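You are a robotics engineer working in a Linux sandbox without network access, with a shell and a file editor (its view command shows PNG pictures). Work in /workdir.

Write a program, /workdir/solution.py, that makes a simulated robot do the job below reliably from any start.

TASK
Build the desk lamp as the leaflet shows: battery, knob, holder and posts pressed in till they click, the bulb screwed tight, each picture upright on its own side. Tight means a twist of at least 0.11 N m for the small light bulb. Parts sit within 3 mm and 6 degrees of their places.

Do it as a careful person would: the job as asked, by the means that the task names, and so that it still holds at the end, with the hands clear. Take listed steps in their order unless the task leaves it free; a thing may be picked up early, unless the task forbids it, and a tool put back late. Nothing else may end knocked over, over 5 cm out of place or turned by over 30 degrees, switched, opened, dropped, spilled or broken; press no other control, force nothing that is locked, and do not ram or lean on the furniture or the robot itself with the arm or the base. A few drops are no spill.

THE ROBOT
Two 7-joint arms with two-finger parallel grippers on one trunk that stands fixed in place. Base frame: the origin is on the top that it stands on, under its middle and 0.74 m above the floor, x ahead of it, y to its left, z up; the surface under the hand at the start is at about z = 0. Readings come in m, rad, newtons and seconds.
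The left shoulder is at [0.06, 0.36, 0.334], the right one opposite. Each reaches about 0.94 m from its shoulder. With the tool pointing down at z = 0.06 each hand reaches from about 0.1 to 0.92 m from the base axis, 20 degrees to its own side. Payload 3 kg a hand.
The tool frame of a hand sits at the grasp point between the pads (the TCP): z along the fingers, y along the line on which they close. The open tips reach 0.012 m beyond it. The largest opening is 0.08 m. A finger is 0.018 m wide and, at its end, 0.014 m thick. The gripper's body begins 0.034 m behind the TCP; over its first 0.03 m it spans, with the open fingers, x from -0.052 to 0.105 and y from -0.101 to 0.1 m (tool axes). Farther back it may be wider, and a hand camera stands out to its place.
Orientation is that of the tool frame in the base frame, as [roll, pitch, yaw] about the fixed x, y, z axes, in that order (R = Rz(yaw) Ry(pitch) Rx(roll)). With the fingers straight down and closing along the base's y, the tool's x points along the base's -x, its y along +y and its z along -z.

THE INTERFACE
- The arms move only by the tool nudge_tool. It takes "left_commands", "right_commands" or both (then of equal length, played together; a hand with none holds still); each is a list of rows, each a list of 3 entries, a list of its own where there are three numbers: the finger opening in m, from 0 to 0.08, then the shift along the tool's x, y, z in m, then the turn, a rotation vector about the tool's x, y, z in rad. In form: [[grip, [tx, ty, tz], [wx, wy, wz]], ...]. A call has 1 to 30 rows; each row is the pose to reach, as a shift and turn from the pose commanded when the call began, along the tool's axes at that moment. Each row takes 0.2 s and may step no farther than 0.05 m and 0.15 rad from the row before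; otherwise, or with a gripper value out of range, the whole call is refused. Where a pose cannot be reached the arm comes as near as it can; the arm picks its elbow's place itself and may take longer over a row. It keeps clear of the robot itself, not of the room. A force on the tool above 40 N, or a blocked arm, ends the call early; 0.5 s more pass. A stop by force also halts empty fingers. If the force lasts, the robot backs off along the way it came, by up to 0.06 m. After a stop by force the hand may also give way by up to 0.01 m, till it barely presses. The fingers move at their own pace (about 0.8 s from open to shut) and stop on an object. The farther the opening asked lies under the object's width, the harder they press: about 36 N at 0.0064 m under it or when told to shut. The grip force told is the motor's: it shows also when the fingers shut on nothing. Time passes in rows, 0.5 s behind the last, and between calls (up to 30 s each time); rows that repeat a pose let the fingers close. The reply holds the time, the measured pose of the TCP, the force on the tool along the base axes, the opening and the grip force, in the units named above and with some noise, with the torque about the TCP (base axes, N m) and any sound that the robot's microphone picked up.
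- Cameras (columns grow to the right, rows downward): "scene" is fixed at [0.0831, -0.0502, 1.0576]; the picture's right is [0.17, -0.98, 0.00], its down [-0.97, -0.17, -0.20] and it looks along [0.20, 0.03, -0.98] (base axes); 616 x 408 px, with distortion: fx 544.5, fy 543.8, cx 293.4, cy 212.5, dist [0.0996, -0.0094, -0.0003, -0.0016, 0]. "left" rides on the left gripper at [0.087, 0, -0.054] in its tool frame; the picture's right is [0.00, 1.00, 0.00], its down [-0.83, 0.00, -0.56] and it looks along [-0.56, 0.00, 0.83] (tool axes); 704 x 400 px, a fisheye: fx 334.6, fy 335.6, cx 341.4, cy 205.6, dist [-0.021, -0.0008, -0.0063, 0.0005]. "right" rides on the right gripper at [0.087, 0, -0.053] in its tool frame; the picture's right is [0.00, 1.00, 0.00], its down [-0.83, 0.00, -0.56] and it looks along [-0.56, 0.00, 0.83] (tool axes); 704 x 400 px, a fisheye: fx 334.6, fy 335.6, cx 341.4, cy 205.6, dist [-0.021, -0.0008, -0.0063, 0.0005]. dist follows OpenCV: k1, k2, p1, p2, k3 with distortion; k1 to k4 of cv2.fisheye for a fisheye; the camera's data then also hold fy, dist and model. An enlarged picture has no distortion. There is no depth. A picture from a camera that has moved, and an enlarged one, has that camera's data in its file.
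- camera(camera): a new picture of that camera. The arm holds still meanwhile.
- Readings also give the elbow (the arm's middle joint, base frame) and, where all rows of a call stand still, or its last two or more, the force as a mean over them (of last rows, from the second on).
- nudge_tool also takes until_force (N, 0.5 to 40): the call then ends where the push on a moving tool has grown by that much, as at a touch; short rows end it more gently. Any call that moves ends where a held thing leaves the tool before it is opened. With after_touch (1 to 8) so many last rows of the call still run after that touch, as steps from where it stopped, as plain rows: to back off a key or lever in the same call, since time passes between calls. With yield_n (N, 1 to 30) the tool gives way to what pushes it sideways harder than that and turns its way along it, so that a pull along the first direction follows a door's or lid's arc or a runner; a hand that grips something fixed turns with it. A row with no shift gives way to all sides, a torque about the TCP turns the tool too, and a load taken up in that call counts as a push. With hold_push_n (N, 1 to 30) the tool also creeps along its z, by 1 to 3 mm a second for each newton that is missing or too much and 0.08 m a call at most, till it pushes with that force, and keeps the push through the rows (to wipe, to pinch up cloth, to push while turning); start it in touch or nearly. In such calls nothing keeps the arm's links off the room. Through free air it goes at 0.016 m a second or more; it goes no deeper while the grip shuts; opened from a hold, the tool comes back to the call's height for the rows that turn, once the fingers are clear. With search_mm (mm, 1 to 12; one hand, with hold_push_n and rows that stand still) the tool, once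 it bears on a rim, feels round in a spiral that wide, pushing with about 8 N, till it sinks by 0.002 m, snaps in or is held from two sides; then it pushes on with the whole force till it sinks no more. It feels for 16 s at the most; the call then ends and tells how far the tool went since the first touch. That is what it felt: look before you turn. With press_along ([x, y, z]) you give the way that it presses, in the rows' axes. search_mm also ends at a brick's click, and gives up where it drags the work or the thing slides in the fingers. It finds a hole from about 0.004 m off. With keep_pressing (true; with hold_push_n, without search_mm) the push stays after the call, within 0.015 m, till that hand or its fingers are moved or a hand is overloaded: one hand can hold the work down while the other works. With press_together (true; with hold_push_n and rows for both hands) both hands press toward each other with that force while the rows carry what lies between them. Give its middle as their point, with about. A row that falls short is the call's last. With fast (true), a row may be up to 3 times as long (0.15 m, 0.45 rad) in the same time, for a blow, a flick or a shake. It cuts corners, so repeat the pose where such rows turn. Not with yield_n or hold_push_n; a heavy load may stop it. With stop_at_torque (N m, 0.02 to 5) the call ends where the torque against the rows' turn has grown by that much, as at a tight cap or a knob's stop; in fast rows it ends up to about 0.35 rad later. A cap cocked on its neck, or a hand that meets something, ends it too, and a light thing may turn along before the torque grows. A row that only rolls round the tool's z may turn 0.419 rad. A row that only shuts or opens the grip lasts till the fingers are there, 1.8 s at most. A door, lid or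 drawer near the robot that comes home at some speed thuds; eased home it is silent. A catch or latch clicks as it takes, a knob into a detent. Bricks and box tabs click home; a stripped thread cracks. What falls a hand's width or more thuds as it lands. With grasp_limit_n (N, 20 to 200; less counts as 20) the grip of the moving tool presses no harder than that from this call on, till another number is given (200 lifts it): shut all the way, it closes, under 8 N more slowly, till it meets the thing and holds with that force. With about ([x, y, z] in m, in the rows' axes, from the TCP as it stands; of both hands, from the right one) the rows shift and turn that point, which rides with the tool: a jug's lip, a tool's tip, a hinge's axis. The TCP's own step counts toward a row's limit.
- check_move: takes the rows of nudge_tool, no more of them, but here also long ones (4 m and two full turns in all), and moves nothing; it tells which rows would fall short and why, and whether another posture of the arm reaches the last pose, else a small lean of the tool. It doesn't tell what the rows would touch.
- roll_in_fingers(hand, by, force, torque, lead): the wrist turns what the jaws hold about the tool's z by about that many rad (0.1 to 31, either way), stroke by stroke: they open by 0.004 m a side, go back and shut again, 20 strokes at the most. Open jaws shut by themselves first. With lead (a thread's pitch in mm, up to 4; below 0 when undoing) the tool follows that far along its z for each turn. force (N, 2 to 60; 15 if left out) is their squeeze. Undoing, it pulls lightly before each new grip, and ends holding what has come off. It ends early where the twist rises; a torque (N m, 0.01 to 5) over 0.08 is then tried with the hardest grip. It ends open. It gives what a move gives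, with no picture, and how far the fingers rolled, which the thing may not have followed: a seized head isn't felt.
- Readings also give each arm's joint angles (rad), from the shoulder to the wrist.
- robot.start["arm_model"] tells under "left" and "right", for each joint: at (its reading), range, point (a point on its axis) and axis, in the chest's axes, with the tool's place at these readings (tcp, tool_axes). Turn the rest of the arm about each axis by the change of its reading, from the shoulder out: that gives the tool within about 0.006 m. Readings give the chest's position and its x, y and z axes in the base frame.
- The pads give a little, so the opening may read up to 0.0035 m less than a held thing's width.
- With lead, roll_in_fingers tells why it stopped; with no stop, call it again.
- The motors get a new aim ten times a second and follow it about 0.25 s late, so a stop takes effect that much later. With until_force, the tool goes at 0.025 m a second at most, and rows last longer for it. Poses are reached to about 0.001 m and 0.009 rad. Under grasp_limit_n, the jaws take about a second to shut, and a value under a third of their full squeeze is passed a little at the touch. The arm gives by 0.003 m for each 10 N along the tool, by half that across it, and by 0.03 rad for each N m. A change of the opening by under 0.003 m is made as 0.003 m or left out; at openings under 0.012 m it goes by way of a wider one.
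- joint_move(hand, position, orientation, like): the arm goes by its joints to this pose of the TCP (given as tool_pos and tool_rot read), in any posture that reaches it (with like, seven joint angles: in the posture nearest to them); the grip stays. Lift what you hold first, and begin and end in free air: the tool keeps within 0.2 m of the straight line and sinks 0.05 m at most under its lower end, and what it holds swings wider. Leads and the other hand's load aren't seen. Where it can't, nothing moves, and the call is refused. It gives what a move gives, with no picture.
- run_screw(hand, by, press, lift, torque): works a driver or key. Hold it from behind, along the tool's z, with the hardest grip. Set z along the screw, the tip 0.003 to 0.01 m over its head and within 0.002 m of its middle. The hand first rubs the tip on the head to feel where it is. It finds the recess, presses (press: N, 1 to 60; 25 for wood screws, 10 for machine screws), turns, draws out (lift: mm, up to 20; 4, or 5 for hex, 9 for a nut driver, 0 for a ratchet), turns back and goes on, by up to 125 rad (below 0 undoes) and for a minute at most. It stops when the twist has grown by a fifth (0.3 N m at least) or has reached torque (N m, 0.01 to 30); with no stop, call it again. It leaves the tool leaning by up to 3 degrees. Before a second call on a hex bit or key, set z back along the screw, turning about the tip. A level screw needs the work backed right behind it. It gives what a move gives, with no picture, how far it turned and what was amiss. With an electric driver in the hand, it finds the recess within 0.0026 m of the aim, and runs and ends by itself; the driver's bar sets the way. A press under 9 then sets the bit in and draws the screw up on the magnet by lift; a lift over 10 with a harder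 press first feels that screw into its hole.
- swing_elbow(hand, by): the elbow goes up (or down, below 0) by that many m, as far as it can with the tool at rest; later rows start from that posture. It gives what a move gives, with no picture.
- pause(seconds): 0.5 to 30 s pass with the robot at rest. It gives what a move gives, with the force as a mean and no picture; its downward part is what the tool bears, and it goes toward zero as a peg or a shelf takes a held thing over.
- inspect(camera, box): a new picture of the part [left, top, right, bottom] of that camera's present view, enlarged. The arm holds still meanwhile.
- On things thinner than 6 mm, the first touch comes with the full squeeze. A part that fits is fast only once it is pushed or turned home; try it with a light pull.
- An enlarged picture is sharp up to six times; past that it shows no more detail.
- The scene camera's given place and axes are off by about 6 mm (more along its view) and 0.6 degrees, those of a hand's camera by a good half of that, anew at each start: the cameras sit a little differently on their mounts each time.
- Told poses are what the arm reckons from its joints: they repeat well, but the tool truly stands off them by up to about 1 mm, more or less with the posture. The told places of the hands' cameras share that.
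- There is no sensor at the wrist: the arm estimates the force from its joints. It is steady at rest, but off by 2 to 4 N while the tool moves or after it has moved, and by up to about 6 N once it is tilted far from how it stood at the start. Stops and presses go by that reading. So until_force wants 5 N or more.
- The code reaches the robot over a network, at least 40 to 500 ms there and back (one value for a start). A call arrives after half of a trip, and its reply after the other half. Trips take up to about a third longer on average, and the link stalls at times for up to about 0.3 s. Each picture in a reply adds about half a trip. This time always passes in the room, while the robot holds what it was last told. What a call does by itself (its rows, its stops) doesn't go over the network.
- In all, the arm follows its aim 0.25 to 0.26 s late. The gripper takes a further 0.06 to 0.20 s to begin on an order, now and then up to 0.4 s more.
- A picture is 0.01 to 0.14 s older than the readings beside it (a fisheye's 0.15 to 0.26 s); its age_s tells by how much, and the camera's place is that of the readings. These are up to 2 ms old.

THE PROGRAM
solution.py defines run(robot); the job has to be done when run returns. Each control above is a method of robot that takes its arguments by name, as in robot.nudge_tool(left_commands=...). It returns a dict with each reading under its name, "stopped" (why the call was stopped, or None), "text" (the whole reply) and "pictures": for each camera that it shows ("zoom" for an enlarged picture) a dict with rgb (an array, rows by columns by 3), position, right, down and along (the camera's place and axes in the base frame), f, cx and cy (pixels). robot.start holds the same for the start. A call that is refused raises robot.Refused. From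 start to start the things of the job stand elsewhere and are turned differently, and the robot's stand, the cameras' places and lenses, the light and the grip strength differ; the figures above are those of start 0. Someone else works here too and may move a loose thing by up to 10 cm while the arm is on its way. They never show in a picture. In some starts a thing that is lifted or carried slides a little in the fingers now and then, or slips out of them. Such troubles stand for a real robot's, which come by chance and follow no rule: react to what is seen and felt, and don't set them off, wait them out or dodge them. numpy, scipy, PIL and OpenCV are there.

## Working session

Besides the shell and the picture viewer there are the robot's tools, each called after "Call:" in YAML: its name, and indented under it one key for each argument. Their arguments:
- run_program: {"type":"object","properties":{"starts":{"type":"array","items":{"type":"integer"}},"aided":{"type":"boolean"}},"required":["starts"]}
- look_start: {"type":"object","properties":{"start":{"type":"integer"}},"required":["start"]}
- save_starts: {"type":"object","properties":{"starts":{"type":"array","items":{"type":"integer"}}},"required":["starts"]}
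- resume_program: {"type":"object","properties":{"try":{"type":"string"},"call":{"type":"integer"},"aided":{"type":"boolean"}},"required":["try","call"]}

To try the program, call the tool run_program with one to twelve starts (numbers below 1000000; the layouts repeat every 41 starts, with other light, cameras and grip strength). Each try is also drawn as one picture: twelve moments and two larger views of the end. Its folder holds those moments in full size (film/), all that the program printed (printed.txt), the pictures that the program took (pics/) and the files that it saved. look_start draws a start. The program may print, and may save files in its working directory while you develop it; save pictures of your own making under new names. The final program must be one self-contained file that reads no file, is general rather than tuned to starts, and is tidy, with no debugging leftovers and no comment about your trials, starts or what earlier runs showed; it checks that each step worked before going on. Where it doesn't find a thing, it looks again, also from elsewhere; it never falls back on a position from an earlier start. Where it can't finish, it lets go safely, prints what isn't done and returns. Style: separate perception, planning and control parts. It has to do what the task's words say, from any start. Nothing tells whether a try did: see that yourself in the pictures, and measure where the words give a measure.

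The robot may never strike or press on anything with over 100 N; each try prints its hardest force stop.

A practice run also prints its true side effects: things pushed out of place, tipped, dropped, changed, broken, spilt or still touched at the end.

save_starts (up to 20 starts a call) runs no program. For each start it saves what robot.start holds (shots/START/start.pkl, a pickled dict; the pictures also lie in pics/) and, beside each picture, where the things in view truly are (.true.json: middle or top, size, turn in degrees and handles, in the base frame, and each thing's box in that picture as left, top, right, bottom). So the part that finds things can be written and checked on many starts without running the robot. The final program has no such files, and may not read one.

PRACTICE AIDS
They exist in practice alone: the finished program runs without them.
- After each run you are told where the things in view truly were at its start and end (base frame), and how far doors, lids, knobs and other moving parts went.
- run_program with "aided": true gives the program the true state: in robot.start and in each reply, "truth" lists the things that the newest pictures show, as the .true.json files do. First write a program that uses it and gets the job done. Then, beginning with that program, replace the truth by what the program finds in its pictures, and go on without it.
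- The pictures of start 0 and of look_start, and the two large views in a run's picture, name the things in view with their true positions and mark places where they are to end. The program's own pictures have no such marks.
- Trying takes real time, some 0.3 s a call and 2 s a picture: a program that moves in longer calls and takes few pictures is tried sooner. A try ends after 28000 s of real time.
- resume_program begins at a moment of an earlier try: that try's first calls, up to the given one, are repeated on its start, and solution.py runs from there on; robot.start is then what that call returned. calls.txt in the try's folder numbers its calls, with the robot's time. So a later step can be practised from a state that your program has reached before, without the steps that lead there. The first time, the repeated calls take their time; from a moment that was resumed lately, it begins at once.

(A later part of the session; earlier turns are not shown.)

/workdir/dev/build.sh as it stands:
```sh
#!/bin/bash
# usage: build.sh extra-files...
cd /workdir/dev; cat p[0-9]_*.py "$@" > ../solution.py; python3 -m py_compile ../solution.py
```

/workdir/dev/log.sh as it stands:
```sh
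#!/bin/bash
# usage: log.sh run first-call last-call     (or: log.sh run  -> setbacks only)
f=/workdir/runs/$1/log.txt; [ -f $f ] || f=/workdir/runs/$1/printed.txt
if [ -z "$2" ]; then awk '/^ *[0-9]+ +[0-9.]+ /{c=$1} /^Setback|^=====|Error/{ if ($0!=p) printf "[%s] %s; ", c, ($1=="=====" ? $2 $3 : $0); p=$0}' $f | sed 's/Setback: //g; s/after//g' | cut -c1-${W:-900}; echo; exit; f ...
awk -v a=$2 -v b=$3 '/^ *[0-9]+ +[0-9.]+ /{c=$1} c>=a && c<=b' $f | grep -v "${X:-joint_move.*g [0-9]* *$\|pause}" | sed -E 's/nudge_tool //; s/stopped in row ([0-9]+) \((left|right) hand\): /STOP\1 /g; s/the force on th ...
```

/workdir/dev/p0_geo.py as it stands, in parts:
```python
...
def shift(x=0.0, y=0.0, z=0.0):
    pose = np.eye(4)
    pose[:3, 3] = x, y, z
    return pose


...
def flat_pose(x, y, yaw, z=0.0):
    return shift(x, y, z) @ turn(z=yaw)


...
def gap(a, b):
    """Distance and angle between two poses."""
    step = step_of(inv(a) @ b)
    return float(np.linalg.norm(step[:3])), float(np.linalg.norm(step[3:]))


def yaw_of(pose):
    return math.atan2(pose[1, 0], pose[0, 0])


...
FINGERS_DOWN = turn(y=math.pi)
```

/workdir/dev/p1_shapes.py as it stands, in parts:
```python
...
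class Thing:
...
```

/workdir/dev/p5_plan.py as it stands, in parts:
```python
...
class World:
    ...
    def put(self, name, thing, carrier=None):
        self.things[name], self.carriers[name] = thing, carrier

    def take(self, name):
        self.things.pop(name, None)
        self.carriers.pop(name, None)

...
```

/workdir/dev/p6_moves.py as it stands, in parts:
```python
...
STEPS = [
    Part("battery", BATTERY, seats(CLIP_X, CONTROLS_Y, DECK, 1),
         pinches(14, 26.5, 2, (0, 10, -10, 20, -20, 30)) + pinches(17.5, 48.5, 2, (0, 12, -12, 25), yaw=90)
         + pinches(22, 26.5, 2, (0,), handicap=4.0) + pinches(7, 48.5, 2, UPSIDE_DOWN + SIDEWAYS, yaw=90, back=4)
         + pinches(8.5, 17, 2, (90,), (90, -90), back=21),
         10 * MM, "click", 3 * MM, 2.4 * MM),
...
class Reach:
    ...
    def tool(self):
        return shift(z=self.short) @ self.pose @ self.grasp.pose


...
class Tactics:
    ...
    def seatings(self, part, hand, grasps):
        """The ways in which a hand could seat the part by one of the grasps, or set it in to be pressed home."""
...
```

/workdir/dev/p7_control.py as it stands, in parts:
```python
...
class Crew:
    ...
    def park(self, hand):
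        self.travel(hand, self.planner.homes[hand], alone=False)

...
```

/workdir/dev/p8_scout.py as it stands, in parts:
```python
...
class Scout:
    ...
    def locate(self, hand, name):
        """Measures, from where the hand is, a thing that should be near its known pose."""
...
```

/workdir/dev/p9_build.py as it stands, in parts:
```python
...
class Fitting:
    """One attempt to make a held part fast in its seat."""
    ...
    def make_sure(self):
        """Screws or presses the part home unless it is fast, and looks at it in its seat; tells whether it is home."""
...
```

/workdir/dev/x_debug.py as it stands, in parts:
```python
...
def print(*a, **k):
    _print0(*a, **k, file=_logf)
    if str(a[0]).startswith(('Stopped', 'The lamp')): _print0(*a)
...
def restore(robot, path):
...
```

```bash
cd /workdir/dev; cat >> p0_geo.py <<'EOF'


def upright(tool):
    """A tool pose with its lean taken out, so that the fingers point straight down."""
    return flat_pose(*tool[:2, 3], yaw_of(tool @ FINGERS_DOWN), tool[2, 3]) @ FINGERS_DOWN
EOF
diff bak7/p9_build.py p9_build.py; diff bak7/p7_control.py p7_control.py; diff bak7/p6_moves.py p6_moves.py; ./log.sh 039_start29 325 375 | cut -c1-230
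```

```text
127c127
<             arm.glide(shift(z=short - 0.012 - self.proud) @ arm.aim, 0.0015, until_force=self.PRESS * (0.6 if short else 1))
---
>             arm.press(self.proud - short + 0.012, self.PRESS * (0.6 if short else 1))
142,143c142
<         x, y, z = apply(self.place, (0, 0, 0.048 + height))
<         return flat_pose(x, y, yaw_of(self.arm.pose @ FINGERS_DOWN), z) @ FINGERS_DOWN
---
>         return shift(*apply(self.place, (0, 0, 0.048 + height)) - self.arm.pose[:3, 3]) @ upright(self.arm.pose)
177,179c176,179
<         """Presses a part that is all but in its seat down with a fingertip."""
<         arm, tool = self.arm, self.tool
<         tip = np.array([np.clip(-0.3 * tool[2, 0], -0.009, 0.009), 0.005, 0.012])
---
>         """Presses a part that is all but in its seat down: a thin one with one fingertip, a wide one flat under both."""
>         arm, thin = self.arm, self.part.shape.high[2] > 0.1
>         tool = upright(self.tool) if lean_of(self.tool @ FINGERS_DOWN) < 0.1 else self.tool
>         tip = np.array([np.clip(-0.3 * tool[2, 0], -0.009, 0.009), 0.005 * thin, 0.012])
185c185
<         arm.steer(shift(z=-0.014) @ arm.aim, 0.002, until_force=self.PRESS if self.part.fit == "click" else 12.0)
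---
>         arm.press(0.016, self.PRESS if self.part.fit == "click" else 12.0)
259a260,272
>             if self.fitting and self.fitting.part is part and gap(pose, self.fitting.place)[0] < part.entry:
>                 self.check_parted(arm, pose)
> 
>     def check_parted(self, arm, pose):
>         """Makes sure that the base has stayed down as a part was lifted out of it; if not, sets both down again."""
>         try:
>             self.scout.locate(arm.hand, "base")
>         except Lost:
>             if arm.part:
>                 arm.glide(pose @ inv(arm.load.pose), 0.005, until_force=2 * TOUCH)
>                 self.world.put(arm.part.name, Thing(arm.part.shape, self.fitting.place), "base")
>                 arm.let_go(arm.grasp.opening, shift(z=0.06) @ arm.aim)
>             raise
56c56
<     WIDE, EMPTY, NO_LIMIT = 0.08, 1.0 * MM, 200
---
>     WIDE, EMPTY, NO_LIMIT, CREEP = 0.08, 1.0 * MM, 200, 0.1 * MM
158a159,163
> 
>     def press(self, travel, force):
>         """Pushes down till it meets a force, aiming a little toward the shoulder, from which a loaded arm creeps away."""
>         inward = unit((self.chain.shoulder - self.aim[:3, 3]) * (1, 1, 0))
>         self.glide(shift(*self.CREEP * force * inward - (0, 0, travel)) @ self.aim, 0.0015, until_force=force)
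18a19
>     margin: float = 0.011
22c23
<         return min(self.width + 0.011, 0.08)
---
>         return min(self.width + self.margin, 0.08)
90,91c91,94
<     """A panel is seated by its top end; after a fall it may be taken by its edges, or by its faces from a side or below."""
<     grasps = by_top_end(3, 2) + pinches(17, 3, 2, UPSIDE_DOWN)
---
>     """A panel is picked and seated by its top end, with room for it to lean in the rack.
> 
>     After a fall it may be taken by its edges, or by its faces from a side or from below."""
>     grasps = [replace(grasp, margin=0.026) for grasp in by_top_end(3, 2)] + pinches(17, 3, 2, UPSIDE_DOWN)
195c198
<         out = []
---
>         out, groups = [], {}
198,200c201,203
<         for hand, width in sorted({(reach.hand, reach.grasp.width) for reach in reaches}):
<             group = [reach for reach in reaches if (reach.hand, reach.grasp.width) == (hand, width)]
<             balls = np.vstack([hand_spheres(group[0].grasp.opening), finger_spheres(width)])
---
>             groups.setdefault((reach.hand, reach.grasp.width, reach.grasp.opening), []).append(reach)
>         for (hand, width, opening), group in groups.items():
>             balls = np.vstack([hand_spheres(opening), finger_spheres(width)])
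 325 615.7 press_home left [192.7 -114.6 98.5] F [0.2 -0.6 0.1] Mz 0.00 w 40.0 g 0 rows 1 [-6.7 -5.85 10.2 2.0 -0.9 2. ] 
 326 617.1 press_home left [192.5 -114.5 98.5] F [-0.4 -0.5 -0.4] Mz -0.03 w 0.0 g 22 rows 1 [0. -0. 0. 0. -0. 0.] 
 328 621.0 press_home left [192.2 -114.9 63.4] F [-0.8 -0.2 0.8] Mz -0.11 w 0.0 g 21 rows 2 [1.37 0.2 42.2 -3. 1. -0.0] {'uf': 8.0} STOP2 force
 330 624.9 press_home left [192.1 -114.9 63. ] F [-1. -1.5 1.1] Mz -0.09 w 0.0 g 22 rows 8 [0.34 0.0 14.1 0. 0. 0. ] {'uf': 32.0} STOP8 force
 331 626.4 press_home left [193. -114.1 113.2] F [-0.6 -0.7 -0.2] Mz -0.20 w 0.0 g 22 rows 3 [-1.4 -0.28 -49.9 0. -0. 0. ] 
 332 627.8 press_home left [192.9 -114.2 113.1] F [-0.6 -0.7 -0.4] Mz -0.18 w 40.0 g 0 rows 1 [-0. 0. 0. 0. -0. 0.] 
 fit 70 (call 334) locate BASE match 0.78 moved [-0.18 -0.1 -0.2 0.3 4.3 -0.8]
 fit 71 (call 335) confirm HOLDER match 0.76 moved [-0.53 0.5 4.9 -80.4 -52.5 -11.2]
 336 631.5 return_to left [198.7 -109.7 108.1] F [-0.2 1.1 -0.2] Mz 0.01 w 40.0 g 0 rows 1 [6.3 5.35 4.8 -1.9 -2. 1.0] 
 fit 72 (call 338) locate BASE match 0.78 moved [-0.16 -0.2 0.0 0.4 4.1 -0.8]
 339 634.4 press_home left [192.4 -114.5 98.3] F [-1.4 0.9 -1.1] Mz 0.00 w 40.0 g 0 rows 1 [-6.46 -5.0 9.9 -2. -2. 0.0] 
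 340 635.9 press_home left [192.4 -114.4 98.3] F [-1.4 0.9 -1.1] Mz 0.01 w 0.0 g 22 rows 1 [0. -0. 0. 0. 0. 0.] 
 342 639.9 press_home left [192.4 -115.1 63.1] F [-0.3 0.9 -0.1] Mz 0.06 w 0.0 g 22 rows 2 [1.08 -0.0 41.8 0. 6. -0.0] {'uf': 8.0} STOP2 force
 344 643.9 press_home left [192.5 -116.2 62.5] F [-2.2 1.6 1.6] Mz 0.02 w 0.0 g 22 rows 8 [0.37 -0.1 14. 2. 2. -0.0] {'uf': 32.0} STOP8 force
 345 645.3 press_home left [193. -115.2 112.1] F [-1. 1.5 1.5] Mz -0.23 w 0.0 g 22 rows 3 [-1.2 -0.08 -49.9 -0. -0. 0. ] 
 346 646.9 press_home left [192.8 -115.5 112.1] F [-1.1 1.4 1.6] Mz -0.24 w 40.0 g 0 rows 1 [-0. 0. 0. -0. -0. 0.] 
 fit 73 (call 348) locate BASE match 0.77 moved [0.12 0.0 -0.0 -0.2 2.9 1.4]
 fit 74 (call 349) confirm HOLDER match 0.76 moved [-0.49 0.5 4.5 -79.9 -50.6 -11.5]
Setback: the holder stands proud
 351 657.0 pick left [199.6 -107.4 108.9] F [-1.6 1.9 -0.3] Mz -0.16 w 60.1 g 0 rows 1 [0. -0. 0. 0. -0. 0.] 
 fit 75 (call 353) locate HOLDER match 0.51 moved [0.63 -3.4 -0.7 1.4 -0.8 -7.2]
 355 661.8 close_on left [199.5 -111.8 83.4] F [-2. 1.3 1.7] Mz 0.11 w 38.9 g 0 rows 2 [3.54 -1.0 25.8 1.6 -7.0 2.3] {'uf': 8.0} 
 357 666.5 close_on left [199.6 -111.5 47.5] F [-0.2 -0.2 -0.6] Mz 0.09 w 38.9 g 0 rows 12 [-0.29 -0.0 35.3 3.6 3.9 2.3] {'uf': 8.0} 
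 358 668.1 shut left [199.4 -111.5 47.7] F [-1. -0.3 -0.4] Mz 0.07 w 26.3 g 29 rows 1 [0. 0. 0. -0. -0. 0.] 
 360 671.2 pick left [199.2 -110.2 92.8] F [0. 0.3 -3.9] Mz -0.13 w 25.9 g 28 rows 4 [-0.14 0.0 -45. -0. -0. 0. ] 
 fit 76 (call 363) locate BASE match 0.20 moved [0.42 0.1 0.0 -0.6 -0.2 10.8]
Setback: the base isn't where it was
 365 677.0 travel left [198.8 -107.9 128.8] F [-0.6 -0.9 -6.1] Mz -0.21 w 25.9 g 28 rows 2 [0.07 -0.0 -40. 0. 0. 0. ] 
```

```bash
cd /workdir/dev; cat p6_moves.py | head -c 29500
```

```text
# ======================================================================================
# Planning: the parts, how each may be held, and the way from where it lies to its seat
# ======================================================================================

SIDEWAYS, UPSIDE_DOWN = (60, 75, 90, 105, 120, -60, -75, -90, -105, -120), (180, 160, -160)


@dataclass
class Grasp:
    """The tool's pose in a part's frame, the part's width between the pads, and the cost of a poor hold.

    In a `rough` grasp the part may be narrower than that, and there is no telling how it comes to sit."""
    pose: np.ndarray
    width: float
    handicap: float = 0.0
    rough: bool = False
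    margin: float = 0.011

    @property
    def opening(self):
        return min(self.width + self.margin, 0.08)

    @property
    def gape(self):
        """The opening at which the fingers leave the camera a clear view of the part."""
        return max(self.opening, 0.06)


@dataclass
class Part:
    """`seats` are equally right poses on the base; the part first meets its place `entry` above them.

    It may be let go `short` over its seat, to be pressed home with a fingertip. Once in the mouth,
    it is drawn back along its x by `draw`, so that what juts out ahead clears the rim."""
    name: str
    shape: Shape
    seats: list
    grasps: list
    entry: float
    fit: str = "loose"
    short: float = 0.0
    draw: float = 0.0


def pinches(height, width, turns, pitches, rolls=(0,), yaw=0, back=0, handicap=0.0):
    """Grasps at a height on a part's axis: turned about it in steps, pitched, rolled and drawn back (mm, degrees)."""
    return [Grasp(shift(z=height * MM) @ turn(z=math.radians(yaw + 360 * k / turns)) @ FINGERS_DOWN
                  @ turn(y=math.radians(pitch)) @ turn(z=math.radians(roll)) @ shift(z=-back * MM), width * MM, handicap)
            for k in range(turns) for pitch in pitches for roll in rolls]


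def moved(grasps, x, y):
    return [replace(grasp, pose=shift(x * MM, y * MM) @ grasp.pose) for grasp in grasps]


def by_top_end(width, turns):
    """Grasps on the upper end of a post or a panel: deep ones, and shallow ones for where the palm has no room."""
    return pinches(92, width, turns, (0, 15, -15)) + pinches(100, width, turns, (0, 15, -15), handicap=1.5)


def rough_grasps(thing):
    """Grasps from any side on a thing as it lies, narrow ones and wide ones, the best first."""
    shape, balls, grasps = thing.shape, thing_spheres(thing), []
    size = shape.high - shape.low
    length = size * (np.arange(3) == np.argmax(size))
    shares = (0, 0.25, -0.25, 0.4, -0.4) if size.max() > 0.07 and shape is not ROOF else (0,)
    heading = math.atan2(*(thing.pose[:3, :3] @ length)[1::-1])
    for share, k, pitch, roll in itertools.product(shares, range(24), np.linspace(-0.9, 0.9, 7), (0, 0.35, -0.35)):
        tool = (shift(*apply(thing.pose, shape.middle + share * length)) @ turn(z=heading + k * math.pi / 12)
                @ FINGERS_DOWN @ turn(y=pitch) @ turn(x=roll))
        x, y, z, radius = carry(inv(tool)[None], balls)[0].T
        least = max(-(z - radius)[np.abs(x) < 0.05].min() - 0.024, 0.007 * (shape is ROOF))
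        for back in (least, least + 0.008):
            between = (np.abs(x) < 0.008 + radius) & (z + back < 0.011 + radius)
            if (between & (z + back < 0.005 + radius)).any():
                low, high = (y - radius)[between].min(), (y + radius)[between].max()
                pose = inv(thing.pose) @ tool @ shift(0, (low + high) / 2, -back)
                handicap = 2 * abs(share) + 2 * abs(pitch) + 4 * abs(roll) + 100 * (back - least) + 20 * (high - low)
                widths = [width for width in (0.012, 0.022, 0.032, 0.042, 0.056, 0.072) if width > high - low]
                grasps += [Grasp(pose, width, handicap + 25 * (0.072 - width), True) for width in {*widths[:1], *widths[-1:]}]
    return sorted(grasps, key=lambda grasp: grasp.handicap)


def seats(x, y, z, turns, yaw=0.0):
    return [flat_pose(x * MM, y * MM, yaw + 2 * math.pi * k / turns, z * MM) for k in range(turns)]


def panel(name, x, y):
    """A panel is picked and seated by its top end, with room for it to lean in the rack.

    After a fall it may be taken by its edges, or by its faces from a side or from below."""
    grasps = [replace(grasp, margin=0.026) for grasp in by_top_end(3, 2)] + pinches(17, 3, 2, UPSIDE_DOWN)
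    for height in (50, 30, 70):
        grasps += pinches(height, 71, 2, (90, -90), yaw=90, back=9) + pinches(height, 3, 2, (90, -90), back=22)
        grasps += pinches(height, 71, 2, SIDEWAYS, yaw=90, back=3, handicap=1.0)
    return Part(name, PANELS[name], seats(x, LAMP_AXIS_Y + y, DECK, 2, math.pi / 2 if x else 0.0), grasps, 110 * MM, "slide")


POST_NAMES = [f"post {k + 1}" for k in range(4)]
STEPS = [
    Part("battery", BATTERY, seats(CLIP_X, CONTROLS_Y, DECK, 1),
         pinches(14, 26.5, 2, (0, 10, -10, 20, -20, 30)) + pinches(17.5, 48.5, 2, (0, 12, -12, 25), yaw=90)
         + pinches(22, 26.5, 2, (0,), handicap=4.0) + pinches(7, 48.5, 2, UPSIDE_DOWN + SIDEWAYS, yaw=90, back=4)
         + pinches(8.5, 17, 2, (90,), (90, -90), back=21),
         10 * MM, "click", 3 * MM, 2.4 * MM),
    Part("knob", KNOB, seats(SHAFT_X, CONTROLS_Y, 24.5, 12),
         pinches(14, 23.6, 12, (0, 25, -20)) + pinches(3, 23.6, 12, UPSIDE_DOWN + SIDEWAYS), 11 * MM, "click", 8 * MM),
    Part("holder", HOLDER, seats(0, LAMP_AXIS_Y, DECK, 4),
         pinches(23, 28, 24, (0,)) + pinches(0, 28, 24, UPSIDE_DOWN + SIDEWAYS) + pinches(13, 28, 24, SIDEWAYS)
         + pinches(7.5, 37, 24, (90,), (90, -90)), 11 * MM, "click", 8 * MM),
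    Part("bulb", BULB, seats(0, LAMP_AXIS_Y, DECK + 10.7, 12),
         pinches(46, 35, 12, (0,)) + pinches(7, 13.4, 24, SIDEWAYS) + pinches(43.5, 35, 24, SIDEWAYS, (0, 20, -20)),
         15 * MM, "screw"),
    *[Part(name, POST, seats(x, y, DECK, 4),
           by_top_end(16, 4) + [grasp for height in (55, 30, 70) for grasp in pinches(height, 16, 4, SIDEWAYS)], 11 * MM, "click", 8 * MM)
      for name, (x, y) in zip(POST_NAMES, POST_HOLES)],
    panel("tree", 0, 40), panel("rocket", -40, 0), panel("star", 40, 0), panel("heart", 0, -40),
    Part("roof", ROOF, seats(0, LAMP_AXIS_Y, DECK + 110, 4), pinches(19.5, 18, 12, (0,)) + pinches(22.5, 18, 12, (25, -20)), 9 * MM)]

# Where the base and the rack can be gripped to slide them along: by the battery's clip, and across the empty board.
HANDLES = {"base": [*moved(pinches(DECK + 15, 55, 2, (0, 15, -15), yaw=90), CLIP_X, CONTROLS_Y),
                    *[grasp for x in (-19.5, 19.5) for grasp in moved(pinches(DECK + 15, 32.8, 2, (0, 15, -15)), CLIP_X + x, CONTROLS_Y)]],
           "rack": [grasp for x in (-120, -60, 0, 60, 120) for grasp in moved(pinches(18, 60, 2, (0, 15, -15)), x, 0)],
           "stand": []}


@dataclass
class Reach:
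    """A way for a hand to bring a grasp to a part's pose, or to `short` over it.

    The arm goes by its joints to `posture`, where the tool stands at `before`, and then straight on."""
    hand: str
    grasp: Grasp
    pose: np.ndarray
    before: np.ndarray
    short: float = 0.0
    posture: np.ndarray = None
    cost: float = math.inf

    @property
    def tool(self):
        return shift(z=self.short) @ self.pose @ self.grasp.pose


@dataclass
class Choice:
    """A reach to pick a part up, with the cost of the whole way to its seat and the changes of grasp on that way."""
    reach: Reach = None
    cost: float = math.inf
    changes: float = math.inf


@dataclass
class Move:
    """A shift of the base, the stand or the rack along the table: pushed by open fingers, or towed in their grip."""
    name: str
    reach: Reach
    by: np.ndarray
    towed: bool
    cost: float


def cheapest(options):
    return min(options, key=lambda option: option.cost, default=None)


def camera_pose(target, distance, azimuth, slant):
    """A camera that faces the target along the azimuth, slanted from straight down."""
    return shift(*target) @ turn(z=azimuth) @ turn(y=-slant) @ shift(z=distance) @ FINGERS_DOWN @ turn(z=math.pi / 2)


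class Tactics:
    """Chooses grasps, seats, places to hand a part over or to lay it down, and places to look from.

    `tried` lists reaches that have failed, and `barred` those that an arm couldn't follow;
    `origins` tells where the stand and the rack stood before they were moved aside."""

    STAND_OFF, HOVER, STROKE, LEEWAY, PUSH_GAP = 0.06, 0.035, 1.9, 0.038, 0.009
    LENS, MIDDLE = np.array([0.087, 0.0, -0.054]), (0.36, 0.0)

    def __init__(self, planner):
        self.planner, self.world = planner, planner.world
        self.parked = {hand: planner.body(hand, planner.homes[hand], hand_spheres(0.08))[0] for hand in HANDS}
        self.tried, self.barred, self.origins = [], [], {}

    def dislike(self, hand, tool):
        """The cost of reaching over to the other arm's side, and of doing again what has failed before."""
        def count(failures):
            return sum(failed.hand == hand and (np.abs(failed.tool - tool) < (0.1, 0.1, 0.1, 0.015)).all() for failed in failures)

        across = -np.sign(self.planner.chains[hand].shoulder[1]) * tool[1, 3]
        return math.inf if count(self.barred) else 10 * max(0.0, across - 0.08) + 1.5 * count(self.tried)

    def feasible(self, reaches, skip=(), alone=True):
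        """Those of the reaches that are free, with their postures and costs filled in."""
        out, groups = [], {}
        for reach in reaches:
            reach.cost = math.inf
            groups.setdefault((reach.hand, reach.grasp.width, reach.grasp.opening), []).append(reach)
        for (hand, width, opening), group in groups.items():
            balls = np.vstack([hand_spheres(opening), finger_spheres(width)])
            paths = np.array([np.linspace(reach.before, reach.tool, 5) for reach in group])
            room = self.planner.hand_room(paths.reshape(-1, 4, 4), balls, skip).reshape(-1, 5).min(1)
            free = np.flatnonzero(room > 0.5 * MM)
            postures, costs = self.planner.postures(hand, paths[free, ::2], self.parked[OTHER[hand]] if alone else None)
            for k, posture, cost in zip(free, postures, costs):
                group[k].posture = posture[0]
                group[k].cost = cost + 1.5 * max(0.0, 1 - room[k] / 0.012) + self.dislike(hand, group[k].tool)
            out += [reach for reach in group if math.isfinite(reach.cost)]
        return sorted(out, key=lambda reach: reach.cost)

    def hidden_share(self, eye, thing):
        """How much of a thing is hidden from the eye by others."""
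        points = (thing.corners + thing.middle) / 2
        return np.any([other.hides(eye, points) for other in self.world.others() if other.pose is not thing.pose], axis=0).mean()

    def lift_needed(self, tool, grasp, ground=0.0):
        """By how much the open fingers at a tool pose have to be raised to clear the ground."""
        tips = box(0.018, grasp.opening + 0.028, (0, 0.012))
        return max(0.0, ground + 1.5 * MM - apply(tool, tips)[:, 2].min())

    def picks(self, part, pose, grasps):
        """The ways to take hold of a part that rests at a pose, the fingers drawn back where the ground is near."""
        reaches, lowest = [], apply(pose, part.shape.points)[:, 2].min()
        for grasp in grasps:
            tool = pose @ grasp.pose
            if not grasp.rough and (tool[2, 2] > -0.8 or abs(tool[2, 1]) > 0.45):
                continue
            back = self.lift_needed(tool, grasp, lowest + MM if lowest > 0.01 else 0.0) / -tool[2, 2]
            if back < min(0.014 if grasp.rough else 0.008, 0.011 - apply(inv(grasp.pose), part.shape.points)[:, 2].min()):
                grasp = replace(grasp, pose=grasp.pose @ shift(z=-back))
                reaches += [Reach(hand, grasp, pose, pose @ grasp.pose @ shift(z=-self.STAND_OFF)) for hand in HANDS]
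        reaches = self.feasible(reaches, [part.name])
        for reach in reaches:
            reach.cost += 2.5 * lean_of(reach.tool @ FINGERS_DOWN) + reach.grasp.handicap
            reach.cost += 2 * self.hidden_share(apply(reach.before, self.LENS), Thing(part.shape, pose))
        return sorted(reaches, key=lambda reach: reach.cost)

    def seatings(self, part, hand, grasps):
        """The ways in which a hand could seat the part by one of the grasps, or set it in to be pressed home."""
        upright = [grasp for grasp in grasps if lean_of(grasp.pose @ FINGERS_DOWN) < 0.6]
        poses = [self.world.things["base"].pose @ seat for seat in part.seats]
        reaches = self.feasible([Reach(hand, grasp, pose, shift(z=part.entry + self.HOVER) @ pose @ grasp.pose, short)
                                 for grasp in upright for pose in poses for short in {0.0, part.short}], [part.name])
        for reach in reaches:
            reach.cost += (4 if part.fit == "screw" else 1) * lean_of(reach.tool @ FINGERS_DOWN) + 3 * (reach.short > 0)
        return sorted(reaches, key=lambda reach: reach.cost)

    def backdrop(self, reach, end):
        """The tool pose nearest to a reach's start at which the camera sees a point of the load against bare table."""
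        eye = apply(reach.before, self.LENS)
        rays = apply(reach.before, end + box(0.04, 0.008, 0)) - eye
        behind = np.linspace(eye + rays, eye + rays * eye[2] / -rays[:, 2:], 12).reshape(-1, 3)
        steps = np.arange(-0.18, 0.19, 0.03)
        shifts = np.array([shift(x, y) for x in steps for y in steps])
        bare = room_to_boxes(carry(shifts, np.c_[behind, np.full(len(behind), 0.012)]), self.world.boxes()) > 0
        raised = reach.before @ inv(reach.grasp.pose)
        options = self.feasible([Reach(reach.hand, reach.grasp, by @ raised, reach.before) for by in shifts[bare]])
        best = min(options, key=lambda option: option.cost + 30 * gap(option.tool, reach.before)[0], default=None)
        return best.tool if best else reach.before

    def stroke(self, hand, joints, axis, opening):
        """The best free arc through which a hand can turn about its own axis.

        Returns the angle at which it begins, counted from the tool pose `axis`, its length,
        and whether the hand has to rise over something to get there."""
        middle, step = self.planner.chains[hand].roll_to(joints, 0.0), 0.05
        angles = np.arange(np.clip(middle - 1.6, -3.0, 0), np.clip(middle + 1.4, 0.01, 3.0), step)
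        room = self.planner.hand_room(axis @ np.array([turn(z=a) for a in angles]), hand_spheres(opening), ["bulb"])
        free = room >= min(0.004, room[np.argmin(np.abs(angles))])
        arcs = [(angles[a], angles[b - 1]) for a, b in np.flatnonzero(np.diff(np.r_[False, free, False])).reshape(-1, 2)]
        first, last = max(arcs, key=lambda arc: min(arc[1] - arc[0], self.STROKE) + 0.5 * (arc[0] - step < 0 < arc[1] + step))
        length = float(np.clip(last - first, 0.1, self.STROKE))
        return max(first, min(middle - length / 2, last - length)), length, not first - step < 0 < last + step

    def clearance(self, one, other):
        """The least room between two hands on one part, as each of them comes to its grasp, shuts, opens and leaves."""
        shut, swept = [], []
        for grasp in (one, other):
            path = np.array([grasp.pose @ shift(z=-back) for back in np.linspace(0, self.STAND_OFF, 6)])
            shut.append(carry(path[:1], hand_spheres(grasp.width))[0])
            swept.append(np.vstack([*carry(path, finger_spheres(grasp.opening)), *carry(path[-1:], finger_spheres(grasp.gape))]))
        return min(room_between(shut[0], np.vstack([shut[1], swept[1]])), room_between(shut[1], swept[0]))

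    def partners(self, held, grasps):
        """Those grasps that the other hand can come to while the part is held by `held`, with the room at its palm."""
        giver = carry(held.pose[None], hand_spheres(held.opening))[0]
        rooms = [(grasp, room_between(carry(grasp.pose[None], PALM_SPHERES), giver)[0]) for grasp in grasps]
        return [(grasp, room) for grasp, room in rooms if room > 0.005 and self.clearance(held, grasp) > 3 * MM]

    def final_grasps(self, part):
        """For each hand, the part's grasps by which it could seat it."""
        return {hand: list({id(r.grasp): r.grasp for r in self.seatings(part, hand, part.grasps)}.values()) for hand in HANDS}

    def pick(self, part, pose, finals):
        """The best way to pick a part up, going by what it takes from there to its seat."""
        best = Choice()
        for reach in self.picks(part, pose, part.grasps) if any(finals.values()) else []:
            if best.cost < reach.cost:
                break
            if seating := cheapest(self.seatings(part, reach.hand, [reach.grasp])):
                choice = Choice(reach, reach.cost + seating.cost, 0)
            elif partners := self.partners(reach.grasp, finals[OTHER[reach.hand]]):
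                choice = Choice(reach, reach.cost + 4 - 30 * min(max(room for _, room in partners), 0.025), 1)
            else:
                choice = Choice(reach, reach.cost + 8, 2) if self.world.carriers.get(part.name) is None else best
            best = cheapest([best, choice])
        return best

    def snatch(self, part):
        """A good way to get a loose part out of where it lies by a rough grasp, or None."""
        thing = self.world.things[part.name]
        grasps = rough_grasps(thing)
        return next(filter(None, (cheapest(self.picks(part, thing.pose, grasps[k:k + 400])) for k in range(0, len(grasps), 400))), None)

    def pulls(self, part):
        """Free shifts along the table that give a loose part more room, the best first: those after which it can be picked."""
        thing, merits = self.world.things[part.name], []
        balls, boxes = thing_spheres(thing), self.world.boxes([part.name])
        for pull in [turn(z=k * math.pi / 6)[:3, 0] * distance for k in range(12) for distance in (0.03, 0.06, 0.1)]:
            room = room_to_boxes(carry(np.linspace(np.eye(4), shift(*pull), 9), balls), boxes, 0.06)
            inward = np.linalg.norm(thing.middle[:2] - self.MIDDLE) - np.linalg.norm((thing.middle + pull)[:2] - self.MIDDLE)
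            if room.min() > min(room[0] - 0.002, 0.002):
                pickable = bool(self.picks(part, shift(*pull) @ thing.pose, part.grasps))
                merits.append((pickable + room[-1] - room[0] + 0.5 * inward - 0.1 * np.linalg.norm(pull), pull))
        return [pull for merit, pull in sorted(merits, key=lambda pair: -pair[0]) if merit > 0.005]

    def dragging(self, part):
        """How shut fingers can draw a low part to a better place: the reach that bears on it and the shift; or None."""
        thing = self.world.things[part.name]
        balls = thing_spheres(thing)
        offside = np.linalg.norm(balls[:, :2] - thing.middle[:2], axis=1) + 2 * balls[:, 2]
        grasps = [Grasp(inv(thing.pose) @ shift(x, y, z + radius + 0.012 + 0.004 * abs(pitch)) @ turn(z=k * math.pi / 4)
                        @ FINGERS_DOWN @ turn(y=pitch), 0.0, 20 * offside[n] + abs(pitch))
                  for n in np.argsort(offside)[:40:max(len(balls) // 24, 1)] for x, y, z, radius in [balls[n]]
                  for k in range(8) for pitch in (0, 0.45, -0.45)]
        starts = self.feasible([Reach(hand, grasp, thing.pose, shift(z=0.06) @ thing.pose @ grasp.pose)
                                for hand in HANDS for grasp in grasps], [part.name])
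        starts = sorted(starts, key=lambda start: start.cost + start.grasp.handicap)[:100]
        for pull in self.pulls(part) if starts and thing.corners[:, 2].max() < 0.06 else []:
            ends = [Reach(start.hand, start.grasp, shift(*pull) @ thing.pose, start.tool) for start in starts]
            self.feasible(ends, [part.name])
            if start := next((start for start, end in zip(starts, ends) if math.isfinite(end.cost)), None):
                return start, pull
        return None

    def meeting(self, part, giver, held, finals):
        """Where two hands can pass a part: the giver's reach and the taker's, or None."""
        taker = OTHER[giver]
        places = [shift(x, y, z) @ turn(z=yaw) @ turn(y=tilt) for z in (0.17, 0.23, 0.3) for x in (0.3, 0.38, 0.46)
                  for y in (-0.06, 0.06) for yaw in (0, 0.5, -0.5) for tilt in (0, -0.4)]
        partners = self.partners(held, finals[taker])
        for grasp, _ in sorted(partners, key=lambda p: -min(p[1], 0.025) - 0.02 * abs(p[0].pose[:3, 1] @ held.pose[:3, 1]))[:3]:
            along = {giver: held.pose[:3, 2], taker: grasp.pose[:3, 2]}
            across = unit(along["right"] - along["left"])
            ahead = unit(np.cross(across, 1e-3 * held.pose[:3, 0] - along["right"] - along["left"]))
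            frame = shift(*grasp.pose[:3, 3])
            frame[:3, :3] = np.c_[ahead, across, np.cross(ahead, across)]
            pairs = [[Reach(hand, g, place @ inv(frame), place @ inv(frame) @ g.pose @ shift(z=-self.STAND_OFF))
                      for hand, g in ((giver, held), (taker, grasp))] for place in places]
            self.feasible([reach for pair in pairs for reach in pair], [part.name], alone=False)
            for give, take in sorted(pairs, key=lambda pair: pair[0].cost + pair[1].cost + 5 * pair[1].tool[2, 3]):
                if math.isfinite(give.cost + take.cost) and self._apart(give, take) and self._load_room(part, give) > 0.025:
                    return give, take
        return None

    def _load_room(self, part, reach):
        """The least room round a held part on the straight stretch of a reach."""
        poses = np.linspace(reach.before, reach.tool, 4) @ inv(reach.grasp.pose)
        return room_to_boxes(carry(poses, thing_spheres(Thing(part.shape, np.eye(4)))), self.world.boxes([part.name])).min()

    def _apart(self, *reaches):
        """Whether two arms keep their links off each other at the ends of their reaches."""
        bodies, links = [], []
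        for reach in reaches:
            chain = self.planner.chains[reach.hand]
            q = chain.solve(reach.tool[None], reach.posture)[0]
            bodies.append(self.planner.body(reach.hand, q, PALM_SPHERES))
            links.append(chain.spheres_at(q))
        return min(room_between(links[0], bodies[1])[0], room_between(links[1], bodies[0])[0]) > 0.03

    def laying(self, part, hand, held, poses):
        """The ways to lay the held part down at one of the poses, or to let it go just over it."""
        over = shift(z=self.HOVER + 0.7 * part.shape.radius)
        reaches = [Reach(hand, held, pose, over @ pose @ held.pose, self.lift_needed(pose @ held.pose, held)) for pose in poses]
        return self.feasible([reach for reach in reaches if reach.short < 0.008], [part.name])

    def free_spots(self, part):
        """Places on the table with room for the part, the best first."""
        spots = np.array([(x, y, 0.012, 0.0) for x in np.arange(0.16, 0.58, 0.03) for y in np.arange(-0.3, 0.36, 0.03)])
        room = room_to_boxes(spots[:, None], self.world.boxes([part.name]), 0.2) - part.shape.radius
        merit = np.minimum(room, 0.06) - 0.1 * np.linalg.norm(spots[:, :2] - self.MIDDLE, axis=1)
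        return [spots[k, :2] for k in np.argsort(-merit) if room[k] > 0.008]

    def resting_place(self, part, hand, held, finals):
        """A free place on the table from which the held part can be taken further, or None."""
        spins = np.array([turn(z=k * math.pi / 12) for k in range(24)])
        rests = (np.array(TUMBLES[part.shape])[:, None] @ spins).reshape(-1, 4, 4)
        rests = rests[np.abs((rests[:, 2, :3] @ part.shape.points.T).min(1) + rests[:, 2, 3]) < 0.3 * MM]
        steepest = rests[np.argmin((rests @ held.pose)[:, 2, 2])]
        rests = [turn(z=k * math.pi / 4) @ steepest for k in range(8) if (steepest @ held.pose)[2, 2] < -0.75]
        for spot in self.free_spots(part)[:12]:
            poses = [shift(*(spot - apply(rest, part.shape.middle)[:2])) @ rest for rest in rests]
            for reach in self.laying(part, hand, held, poses):
                if self.pick(part, reach.pose, finals).changes < 2:
                    return reach
        return None

    def last_resort(self, part, hand, held):
        """A free place on the table for the held part just as it hangs in the fingers, from which it falls least; or None."""
        hung = [turn(z=k * math.pi / 4) @ FINGERS_DOWN @ turn(y=pitch) @ inv(held.pose) for k in range(8) for pitch in (0, 0.5, -0.5)]
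        hung = [shift(*-apply(pose, part.shape.middle)[:2], -apply(pose, part.shape.points)[:, 2].min()) @ pose for pose in hung]
        for spot in self.free_spots(part)[:12]:
            if reaches := self.laying(part, hand, held, [shift(*spot) @ pose for pose in hung]):
                return min(reaches, key=lambda reach: reach.cost + 100 * apply(reach.pose, part.shape.middle)[2])
        return None

    def pushes(self, name, by):
        """Places for open fingers beside a thing from which they can push it by a shift that is square to one of its sides."""
        thing = self.world.things[name]
        heading = (math.atan2(by[1], by[0]) - yaw_of(thing.pose)) / (math.pi / 2)
        side = round(heading)
        depth, breadth = np.roll(thing.shape.high[:2], side)
        span = min(0.7 * breadth, 0.07)
        places = [shift(-depth - 0.009 - self.PUSH_GAP - 0.01 * lean, along, 0.018) @ turn(y=-lean) for lean in (0, 0.2, 0.35)
                  for along in np.unique(np.linspace(-1, 1, 5) * min(breadth - span / 2 - 0.02, 0.03))]
        return [Grasp(turn(z=side * math.pi / 2) @ place @ turn(z=flip) @ FINGERS_DOWN, span)
                for place in places for flip in (0, math.pi) if abs(heading - side) < 0.1]

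    def moving(self, name, by):
        """The best way to shift a thing along the table, or None."""
        thing, group, options = self.world.things[name], [name, *self.world.riders(name)], []
        sweep = np.array([shift(*(by + 0.005 * unit(by)) * share) for share in np.linspace(0, 1, 10)])
        room = room_to_boxes(carry(sweep, thing_spheres(thing)), self.world.boxes(group))
        if room.min() < min(0.002, room[0] - 0.002):
            return None
        for towed, grasps in ((False, self.pushes(name, by)), (True, HANDLES[name])):
            starts = self.feasible([Reach(hand, grasp, thing.pose, shift(z=0.06) @ thing.pose @ grasp.pose)
                                    for hand in HANDS for grasp in grasps], [name] if towed else [])
            way = shift(*by + (not towed) * self.PUSH_GAP * unit(by))
            ends = [Reach(start.hand, start.grasp, way @ thing.pose, start.tool) for start in starts]
            self.feasible(ends, group)
            options += [Move(name, start, by, towed, start.cost + end.cost + towed)
                        for start, end in zip(starts, ends) if math.isfinite(end.cost)]
        return cheapest(options)

    def offset(self, name):
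        """The shift that would take the stand or the rack back to its place."""
        middle = self.world.things[name].middle
        return (self.origins.get(name, middle) - middle) * (1, 1, 0)

    def out_of_place(self):
        return [name for name in self.origins if np.linalg.norm(self.offset(name)) > self.LEEWAY]

    def way_back(self):
        """A move that takes the stand or the rack, if it is out of place, nearer to where it stood; or None."""
        for name, share in itertools.product(self.out_of_place(), (1, 0.75, 0.5)):
            back = share * self.offset(name)
            along = max((axis * (axis @ back) for axis in self.world.things[name].pose[:3, :2].T * (1, 1, 0)), key=np.linalg.norm)
            if move := self.moving(name, back) or self.moving(name, along):
                return move
        return None

    def rearrangement(self, names, trouble):
        """A short move of one of the things after which `trouble` is finite, and which can be undone if it has to be; or None."""
        world, best, enough = self.world, None, math.inf
        for distance, name, k in itertools.product((0.02, 0.035, 0.05, 0.075, 0.1, 0.135, 0.17), names, range(12)):
            if distance > enough:
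                break
            by = turn(z=yaw_of(world.things[name].pose) + k * math.pi / 6)[:3, 0] * distance
            far = name != "base" and np.linalg.norm(self.offset(name) - by) > self.LEEWAY
            if move := self.moving(name, by):
                with world.in_thought():
                    world.move(name, shift(*by) @ world.things[name].pose)
                    move.cost = trouble() + 0.3 * move.cost + 10 * distance + 3 * far
                    for rider in world.riders(name):
                        world.take(rider)
                    if move.cost < (best.cost if best else math.inf) and (not far or self.moving(name, -by)):
                        best, enough = move, min(enough, distance + 0.04)
        return best

    def making_room(self, part):
        """A move that makes room to pick and fit the part, or None."""
        return self.rearrangement(HANDLES, lambda: self.pick(part, self.world.things[part.name].pose, self.final_grasps(part)).cost)

    def seating_cost(self):
        """The cost of seating the parts in turn on the base where it stands; infinite if one of them can't be."""
        total = 0.0
        with self.world.in_thought():
            for part in STEPS:
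                if math.isfinite(total):
                    total += min([way.cost for hand in HANDS for way in self.seatings(part, 
```

```bash
cd /workdir/dev; ./log.sh 039_start29 270 326 | cut -c1-200; sed -n 345,352p ../runs/039_start29/calls.txt | cut -c1-200
```

```text
 272 543.6 line_up left [200.8 -109.3 70.1] F [0.2 -0.3 0. ] Mz 0.04 w 25.9 g 28 rows 1 [0.75 0.3 18.7 -4.1 1.1 10.2 ] {'uf': 8.0} 
 fit 57 (call 274) locate BASE match 0.84 moved [-0.05 -0.2 -0.2 4.4 1.8 0.7]
 fit 58 (call 275) gauge HOLDER match 0.58 moved [-0.04 0.0 0.0 2.2 0.6 131.9]
 fit 59 (call 278) locate BASE match 0.86 moved [0.04 -0.1 -0.3 3.1 3.6 0.7]
 fit 60 (call 279) gauge HOLDER match 0.69 moved [0.02 -0.1 -0.0 -1.9 -0.5 -136.1]
 280 552.9 travel left [200.3 -109.4 129.4] F [-1.2 1.5 -0.4] Mz -0.29 w 25.9 g 28 rows 2 [-0.8 -0.27 -39.9 0. 0. 0. ] 
 282 558.4 travel left [199.8 -108.9 89.2] F [-1. 0.3 -0.5] Mz -0.14 w 25.9 g 28 rows 2 [0.6 0.26 39.9 0. 0. 0. ] {'uf': 10.0} 
 fit 61 (call 284) locate BASE match 0.77 moved [-0.33 -0.2 -0.3 0.8 2.8 -0.3]
 fit 62 (call 285) gauge HOLDER match 0.71 moved [0.04 0.0 -0.0 -0. 1.5 -2.3]
 286 562.8 line_up left [199.7 -109. 70. ] F [1.5 0.1 0.2] Mz -0.06 w 25.9 g 28 rows 1 [0.05 -0.0 19.1 -1.4 -4.6 3.7] {'uf': 8.0} 
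 fit 63 (call 288) locate BASE match 0.77 moved [0.23 0. -0.2 0.9 3.3 1. ]
 fit 64 (call 289) gauge HOLDER match 0.63 moved [-0.01 -0.0 0.0 0.7 0.7 6.3]
 290 567.0 line_up left [200.2 -108.8 62.7] F [-0.4 0.5 -0.2] Mz -0.05 w 25.9 g 27 rows 1 [0.11 0.0 7.8 -0.7 3.4 -9.6] {'uf': 8.0} 
 292 569.5 home_in left [200.1 -108.8 62.5] F [1.3 2.1 -1.1] Mz -0.17 w 25.9 g 28 rows 1 [-0.21 -0.2 0.4 -2.5 -6.4 -1.6] 
 293 571.3 home_in left [199.5 -108.8 56.4] F [-0.1 2.4 1.1] Mz -0.04 w 25.9 g 27 rows 5 [0.12 0.0 6. 0. -0. 0. ] 
 295 574.5 home_in left [199.9 -108.8 55.8] F [0. 0.8 -1.1] Mz 0.08 w 25.9 g 28 rows 5 [-0.01 0.3 -0. 0. 0. 0. ] 
 297 578.2 lower left [200. -109.9 50.8] F [-0.4 1.2 0.2] Mz 0.04 w 25.6 g 28 rows 10 [0.29 0.0 15. 0. 0. 0. ] {'uf': 8.0} STOP8 force
 299 580.6 relax left [200. -109.9 50.8] F [-0.4 1.3 -0.2] Mz 0.02 w 25.6 g 28 rows 1 [0. 0. -0. 0.02 -1.9 1.0] 
 300 583.9 insert left [199.6 -110.1 48. ] F [-0.8 0.5 -1. ] Mz -0.10 w 25.6 g 28 rows 14 [0.45 0.1 19.5 -0. 0. -0. ] {'uf': 32.0} STOP12 force
 302 586.3 relax left [199.7 -109. 48.3] F [0.2 0.2 -0.9] Mz -0.09 w 25.6 g 28 rows 1 [0.48 -0.1 -0.0 -2.0 -0. -1. ] 
 fit 65 (call 304) gauge HOLDER match 0.56 moved [0.03 0.0 -1.2 9. 63.6 1.2]
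 305 589.7 let_go left [200. -108.1 48. ] F [0.1 1.3 -1.1] Mz -0.08 w 36.7 g 0 rows 1 [0. 0. 0. -0. 0. 0.] 
 306 591.2 let_go left [199.3 -108.1 108.2] F [-0.2 0.8 0.3] Mz -0.01 w 36.7 g 0 rows 3 [-1.92 -0.2 -59.9 -0. 0. 0. ] 
 308 593.7 return_to left [199.2 -110.1 107.7] F [-0.5 0. -0.5] Mz 0.01 w 36.7 g 0 rows 1 [-1.03 0.3 0.3 4.3 -6.9 5.0] 
 fit 66 (call 310) locate BASE match 0.80 moved [-0.21 2.1 0.0 1.0 3.8 15.8]
 311 596.6 press_home left [192.6 -114.2 98.6] F [0.6 1. -1.8] Mz 0.14 w 36.7 g 0 rows 1 [-5.92 -5.8 9.5 -2. -1. 0. ] 
 312 598.0 press_home left [192.6 -114.2 98.6] F [1. 1.2 -1.4] Mz 0.09 w 0.0 g 22 rows 1 [0. -0. -0. -0. 0. -0.] 
 314 601.9 press_home left [192.4 -114.9 64. ] F [-1.3 0. 1. ] Mz -0.07 w 0.0 g 22 rows 2 [0.69 -0.0 42.1 -2. -1. 0. ] {'uf': 8.0} STOP2 force
 316 605.9 press_home left [191.9 -117.5 63.2] F [-1.2 -0.2 2.8] Mz -0.01 w 0.0 g 22 rows 8 [0.44 0.0 14.0 2. -0. 0. ] {'uf': 32.0} STOP8 force
 317 607.6 press_home left [191.7 -117.3 113. ] F [-1.1 1.8 0.2] Mz -0.14 w 0.0 g 21 rows 3 [-1.5 -0.18 -49.9 0. 0. -0. ] 
 318 609.1 press_home left [191.6 -117.3 113. ] F [-1. 1.9 0.1] Mz -0.15 w 40.0 g 0 rows 1 [0. 0. 0. 0. 0. -0.] 
 fit 67 (call 320) locate BASE match 0.74 moved [0.14 -0.0 -0.3 -0.2 2.9 -0.6]
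 fit 68 (call 321) confirm HOLDER match 0.63 moved [-0.61 0.6 6.4 -23.9 -15.8 -3.3]
 322 612.7 return_to left [200.1 -109. 108.1] F [0.3 -0.2 -1.1] Mz 0.04 w 40.0 g 0 rows 1 [9.67 5.7 4.6 1.7 -0.0 -7. ] 
 fit 69 (call 324) locate BASE match 0.80 moved [0.36 0.2 -0.1 0.8 2.6 1.3]
 325 615.7 press_home left [192.7 -114.6 98.5] F [0.2 -0.6 0.1] Mz 0.00 w 40.0 g 0 rows 1 [-6.7 -5.85 10.2 2.0 -0.9 2. ] 
 326 617.1 press_home left [192.5 -114.5 98.5] F [-0.4 -0.5 -0.4] Mz -0.03 w 0.0 g 22 rows 1 [0. -0. 0. 0. -0. 0.] 
345 645.3 s nudge_tool
346 646.9 s nudge_tool
347 648.3 s pause
348 648.6 s inspect
349 649.2 s inspect
350 655.6 s joint_move
351 657.0 s nudge_tool
352 658.4 s pause
```

```bash
cd /workdir/dev; cat > /tmp/x_jam.py <<'EOF'
def run(robot):
    builder, k = restore(robot, '/workdir/runs/039_start29/state_holder.pkl')
    part = STEPS[k]; crew = builder.crew; arm = crew.arms['left']; arm.grip = 0.04
    crew.world.take('holder')
    builder.scout.locate('left', 'base')
    ways = crew.tactics.seatings(part, 'left', part.grasps)
    reach = min(ways, key=lambda w: gap(shift(z=0.06) @ w.tool, arm.pose)[1] + w.short)
    f = Fitting(crew, builder.scout, part, reach)
    crew.world.put(part.name, Thing(part.shape, f.place), 'base')
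    print('home?', f.make_sure())
    crew.park('left')
EOF
./build.sh x_debug.py /tmp/x_jam.py
```

```text
(no output)
```

Call:
resume_program:
  try: "039_start29"
  call: 349

```text
start 29: the program ran to its end; ended at 676 s after 18 calls; force stops 0; side effects: none; picture: runs/040_start29/film.png
truly, at the start (base frame, m): lamp base middle [0.222, -0.128, 0.018], turned 47.0 degrees; green tree panel middle [0.385, 0.298, 0.059], turned -75.0 degrees; blue rocket panel middle [0.427, 0.139, 0.059], turned -75.0 degrees; yellow star panel middle [0.448, 0.06, 0.059], turned -75.0 degrees; red heart panel middle [0.403, 0.218, 0.059], turned -75.0 degrees; lamp roof middle [0.17, 0.154, 0.012], turned 23.0 degrees; corner post middle [0.416, -0.272, 0.072], turned -90.0 degrees; corner post middle [0.416, -0.324, 0.072], turned -90.0 degrees; corner post middle [0.416, -0.376, 0.072], turned -90.0 degrees; corner post middle [0.416, -0.428, 0.072], turned -90.0 degrees; bulb holder middle [0.601, -0.266, 0.014], turned 106.0 degrees; small light bulb middle [0.255, -0.445, 0.014], turned -46.0 degrees; lamp battery middle [0.517, -0.419, 0.009], turned 7.0 degrees; dimmer knob middle [0.235, -0.333, 0.009], turned -35.0 degrees; lamp leaflet middle [0.633, -0.009, 0.133], turned -90.0 degrees; lamp parts stand middle [0.381, -0.35, 0.009], turned -90.0 degrees
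truly, at the end (base frame, m): lamp base middle [0.221, -0.128, 0.018], turned 48.0 degrees; green tree panel middle [0.385, 0.298, 0.059], turned -75.0 degrees; blue rocket panel middle [0.427, 0.139, 0.059], turned -75.0 degrees; yellow star panel middle [0.448, 0.06, 0.059], turned -75.0 degrees; red heart panel middle [0.403, 0.218, 0.059], turned -75.0 degrees; lamp roof middle [0.17, 0.154, 0.012], turned 23.0 degrees; corner post middle [0.416, -0.272, 0.072], turned -90.0 degrees; corner post middle [0.416, -0.324, 0.072], turned -90.0 degrees; corner post middle [0.416, -0.376, 0.072], turned -90.0 degrees; corner post middle [0.416, -0.428, 0.072], turned -90.0 degrees; bulb holder middle [0.199, -0.108, 0.027], turned -42.0 degrees; small light bulb middle [0.255, -0.445, 0.014], turned -46.0 degrees; lamp battery middle [0.247, -0.185, 0.029], turned 48.0 degrees; dimmer knob middle [0.288, -0.14, 0.033], turned 69.0 degrees
```

```bash
cd /workdir/dev; ./log.sh 040_start29 | cut -c1-200
```

```text
(no output)
```

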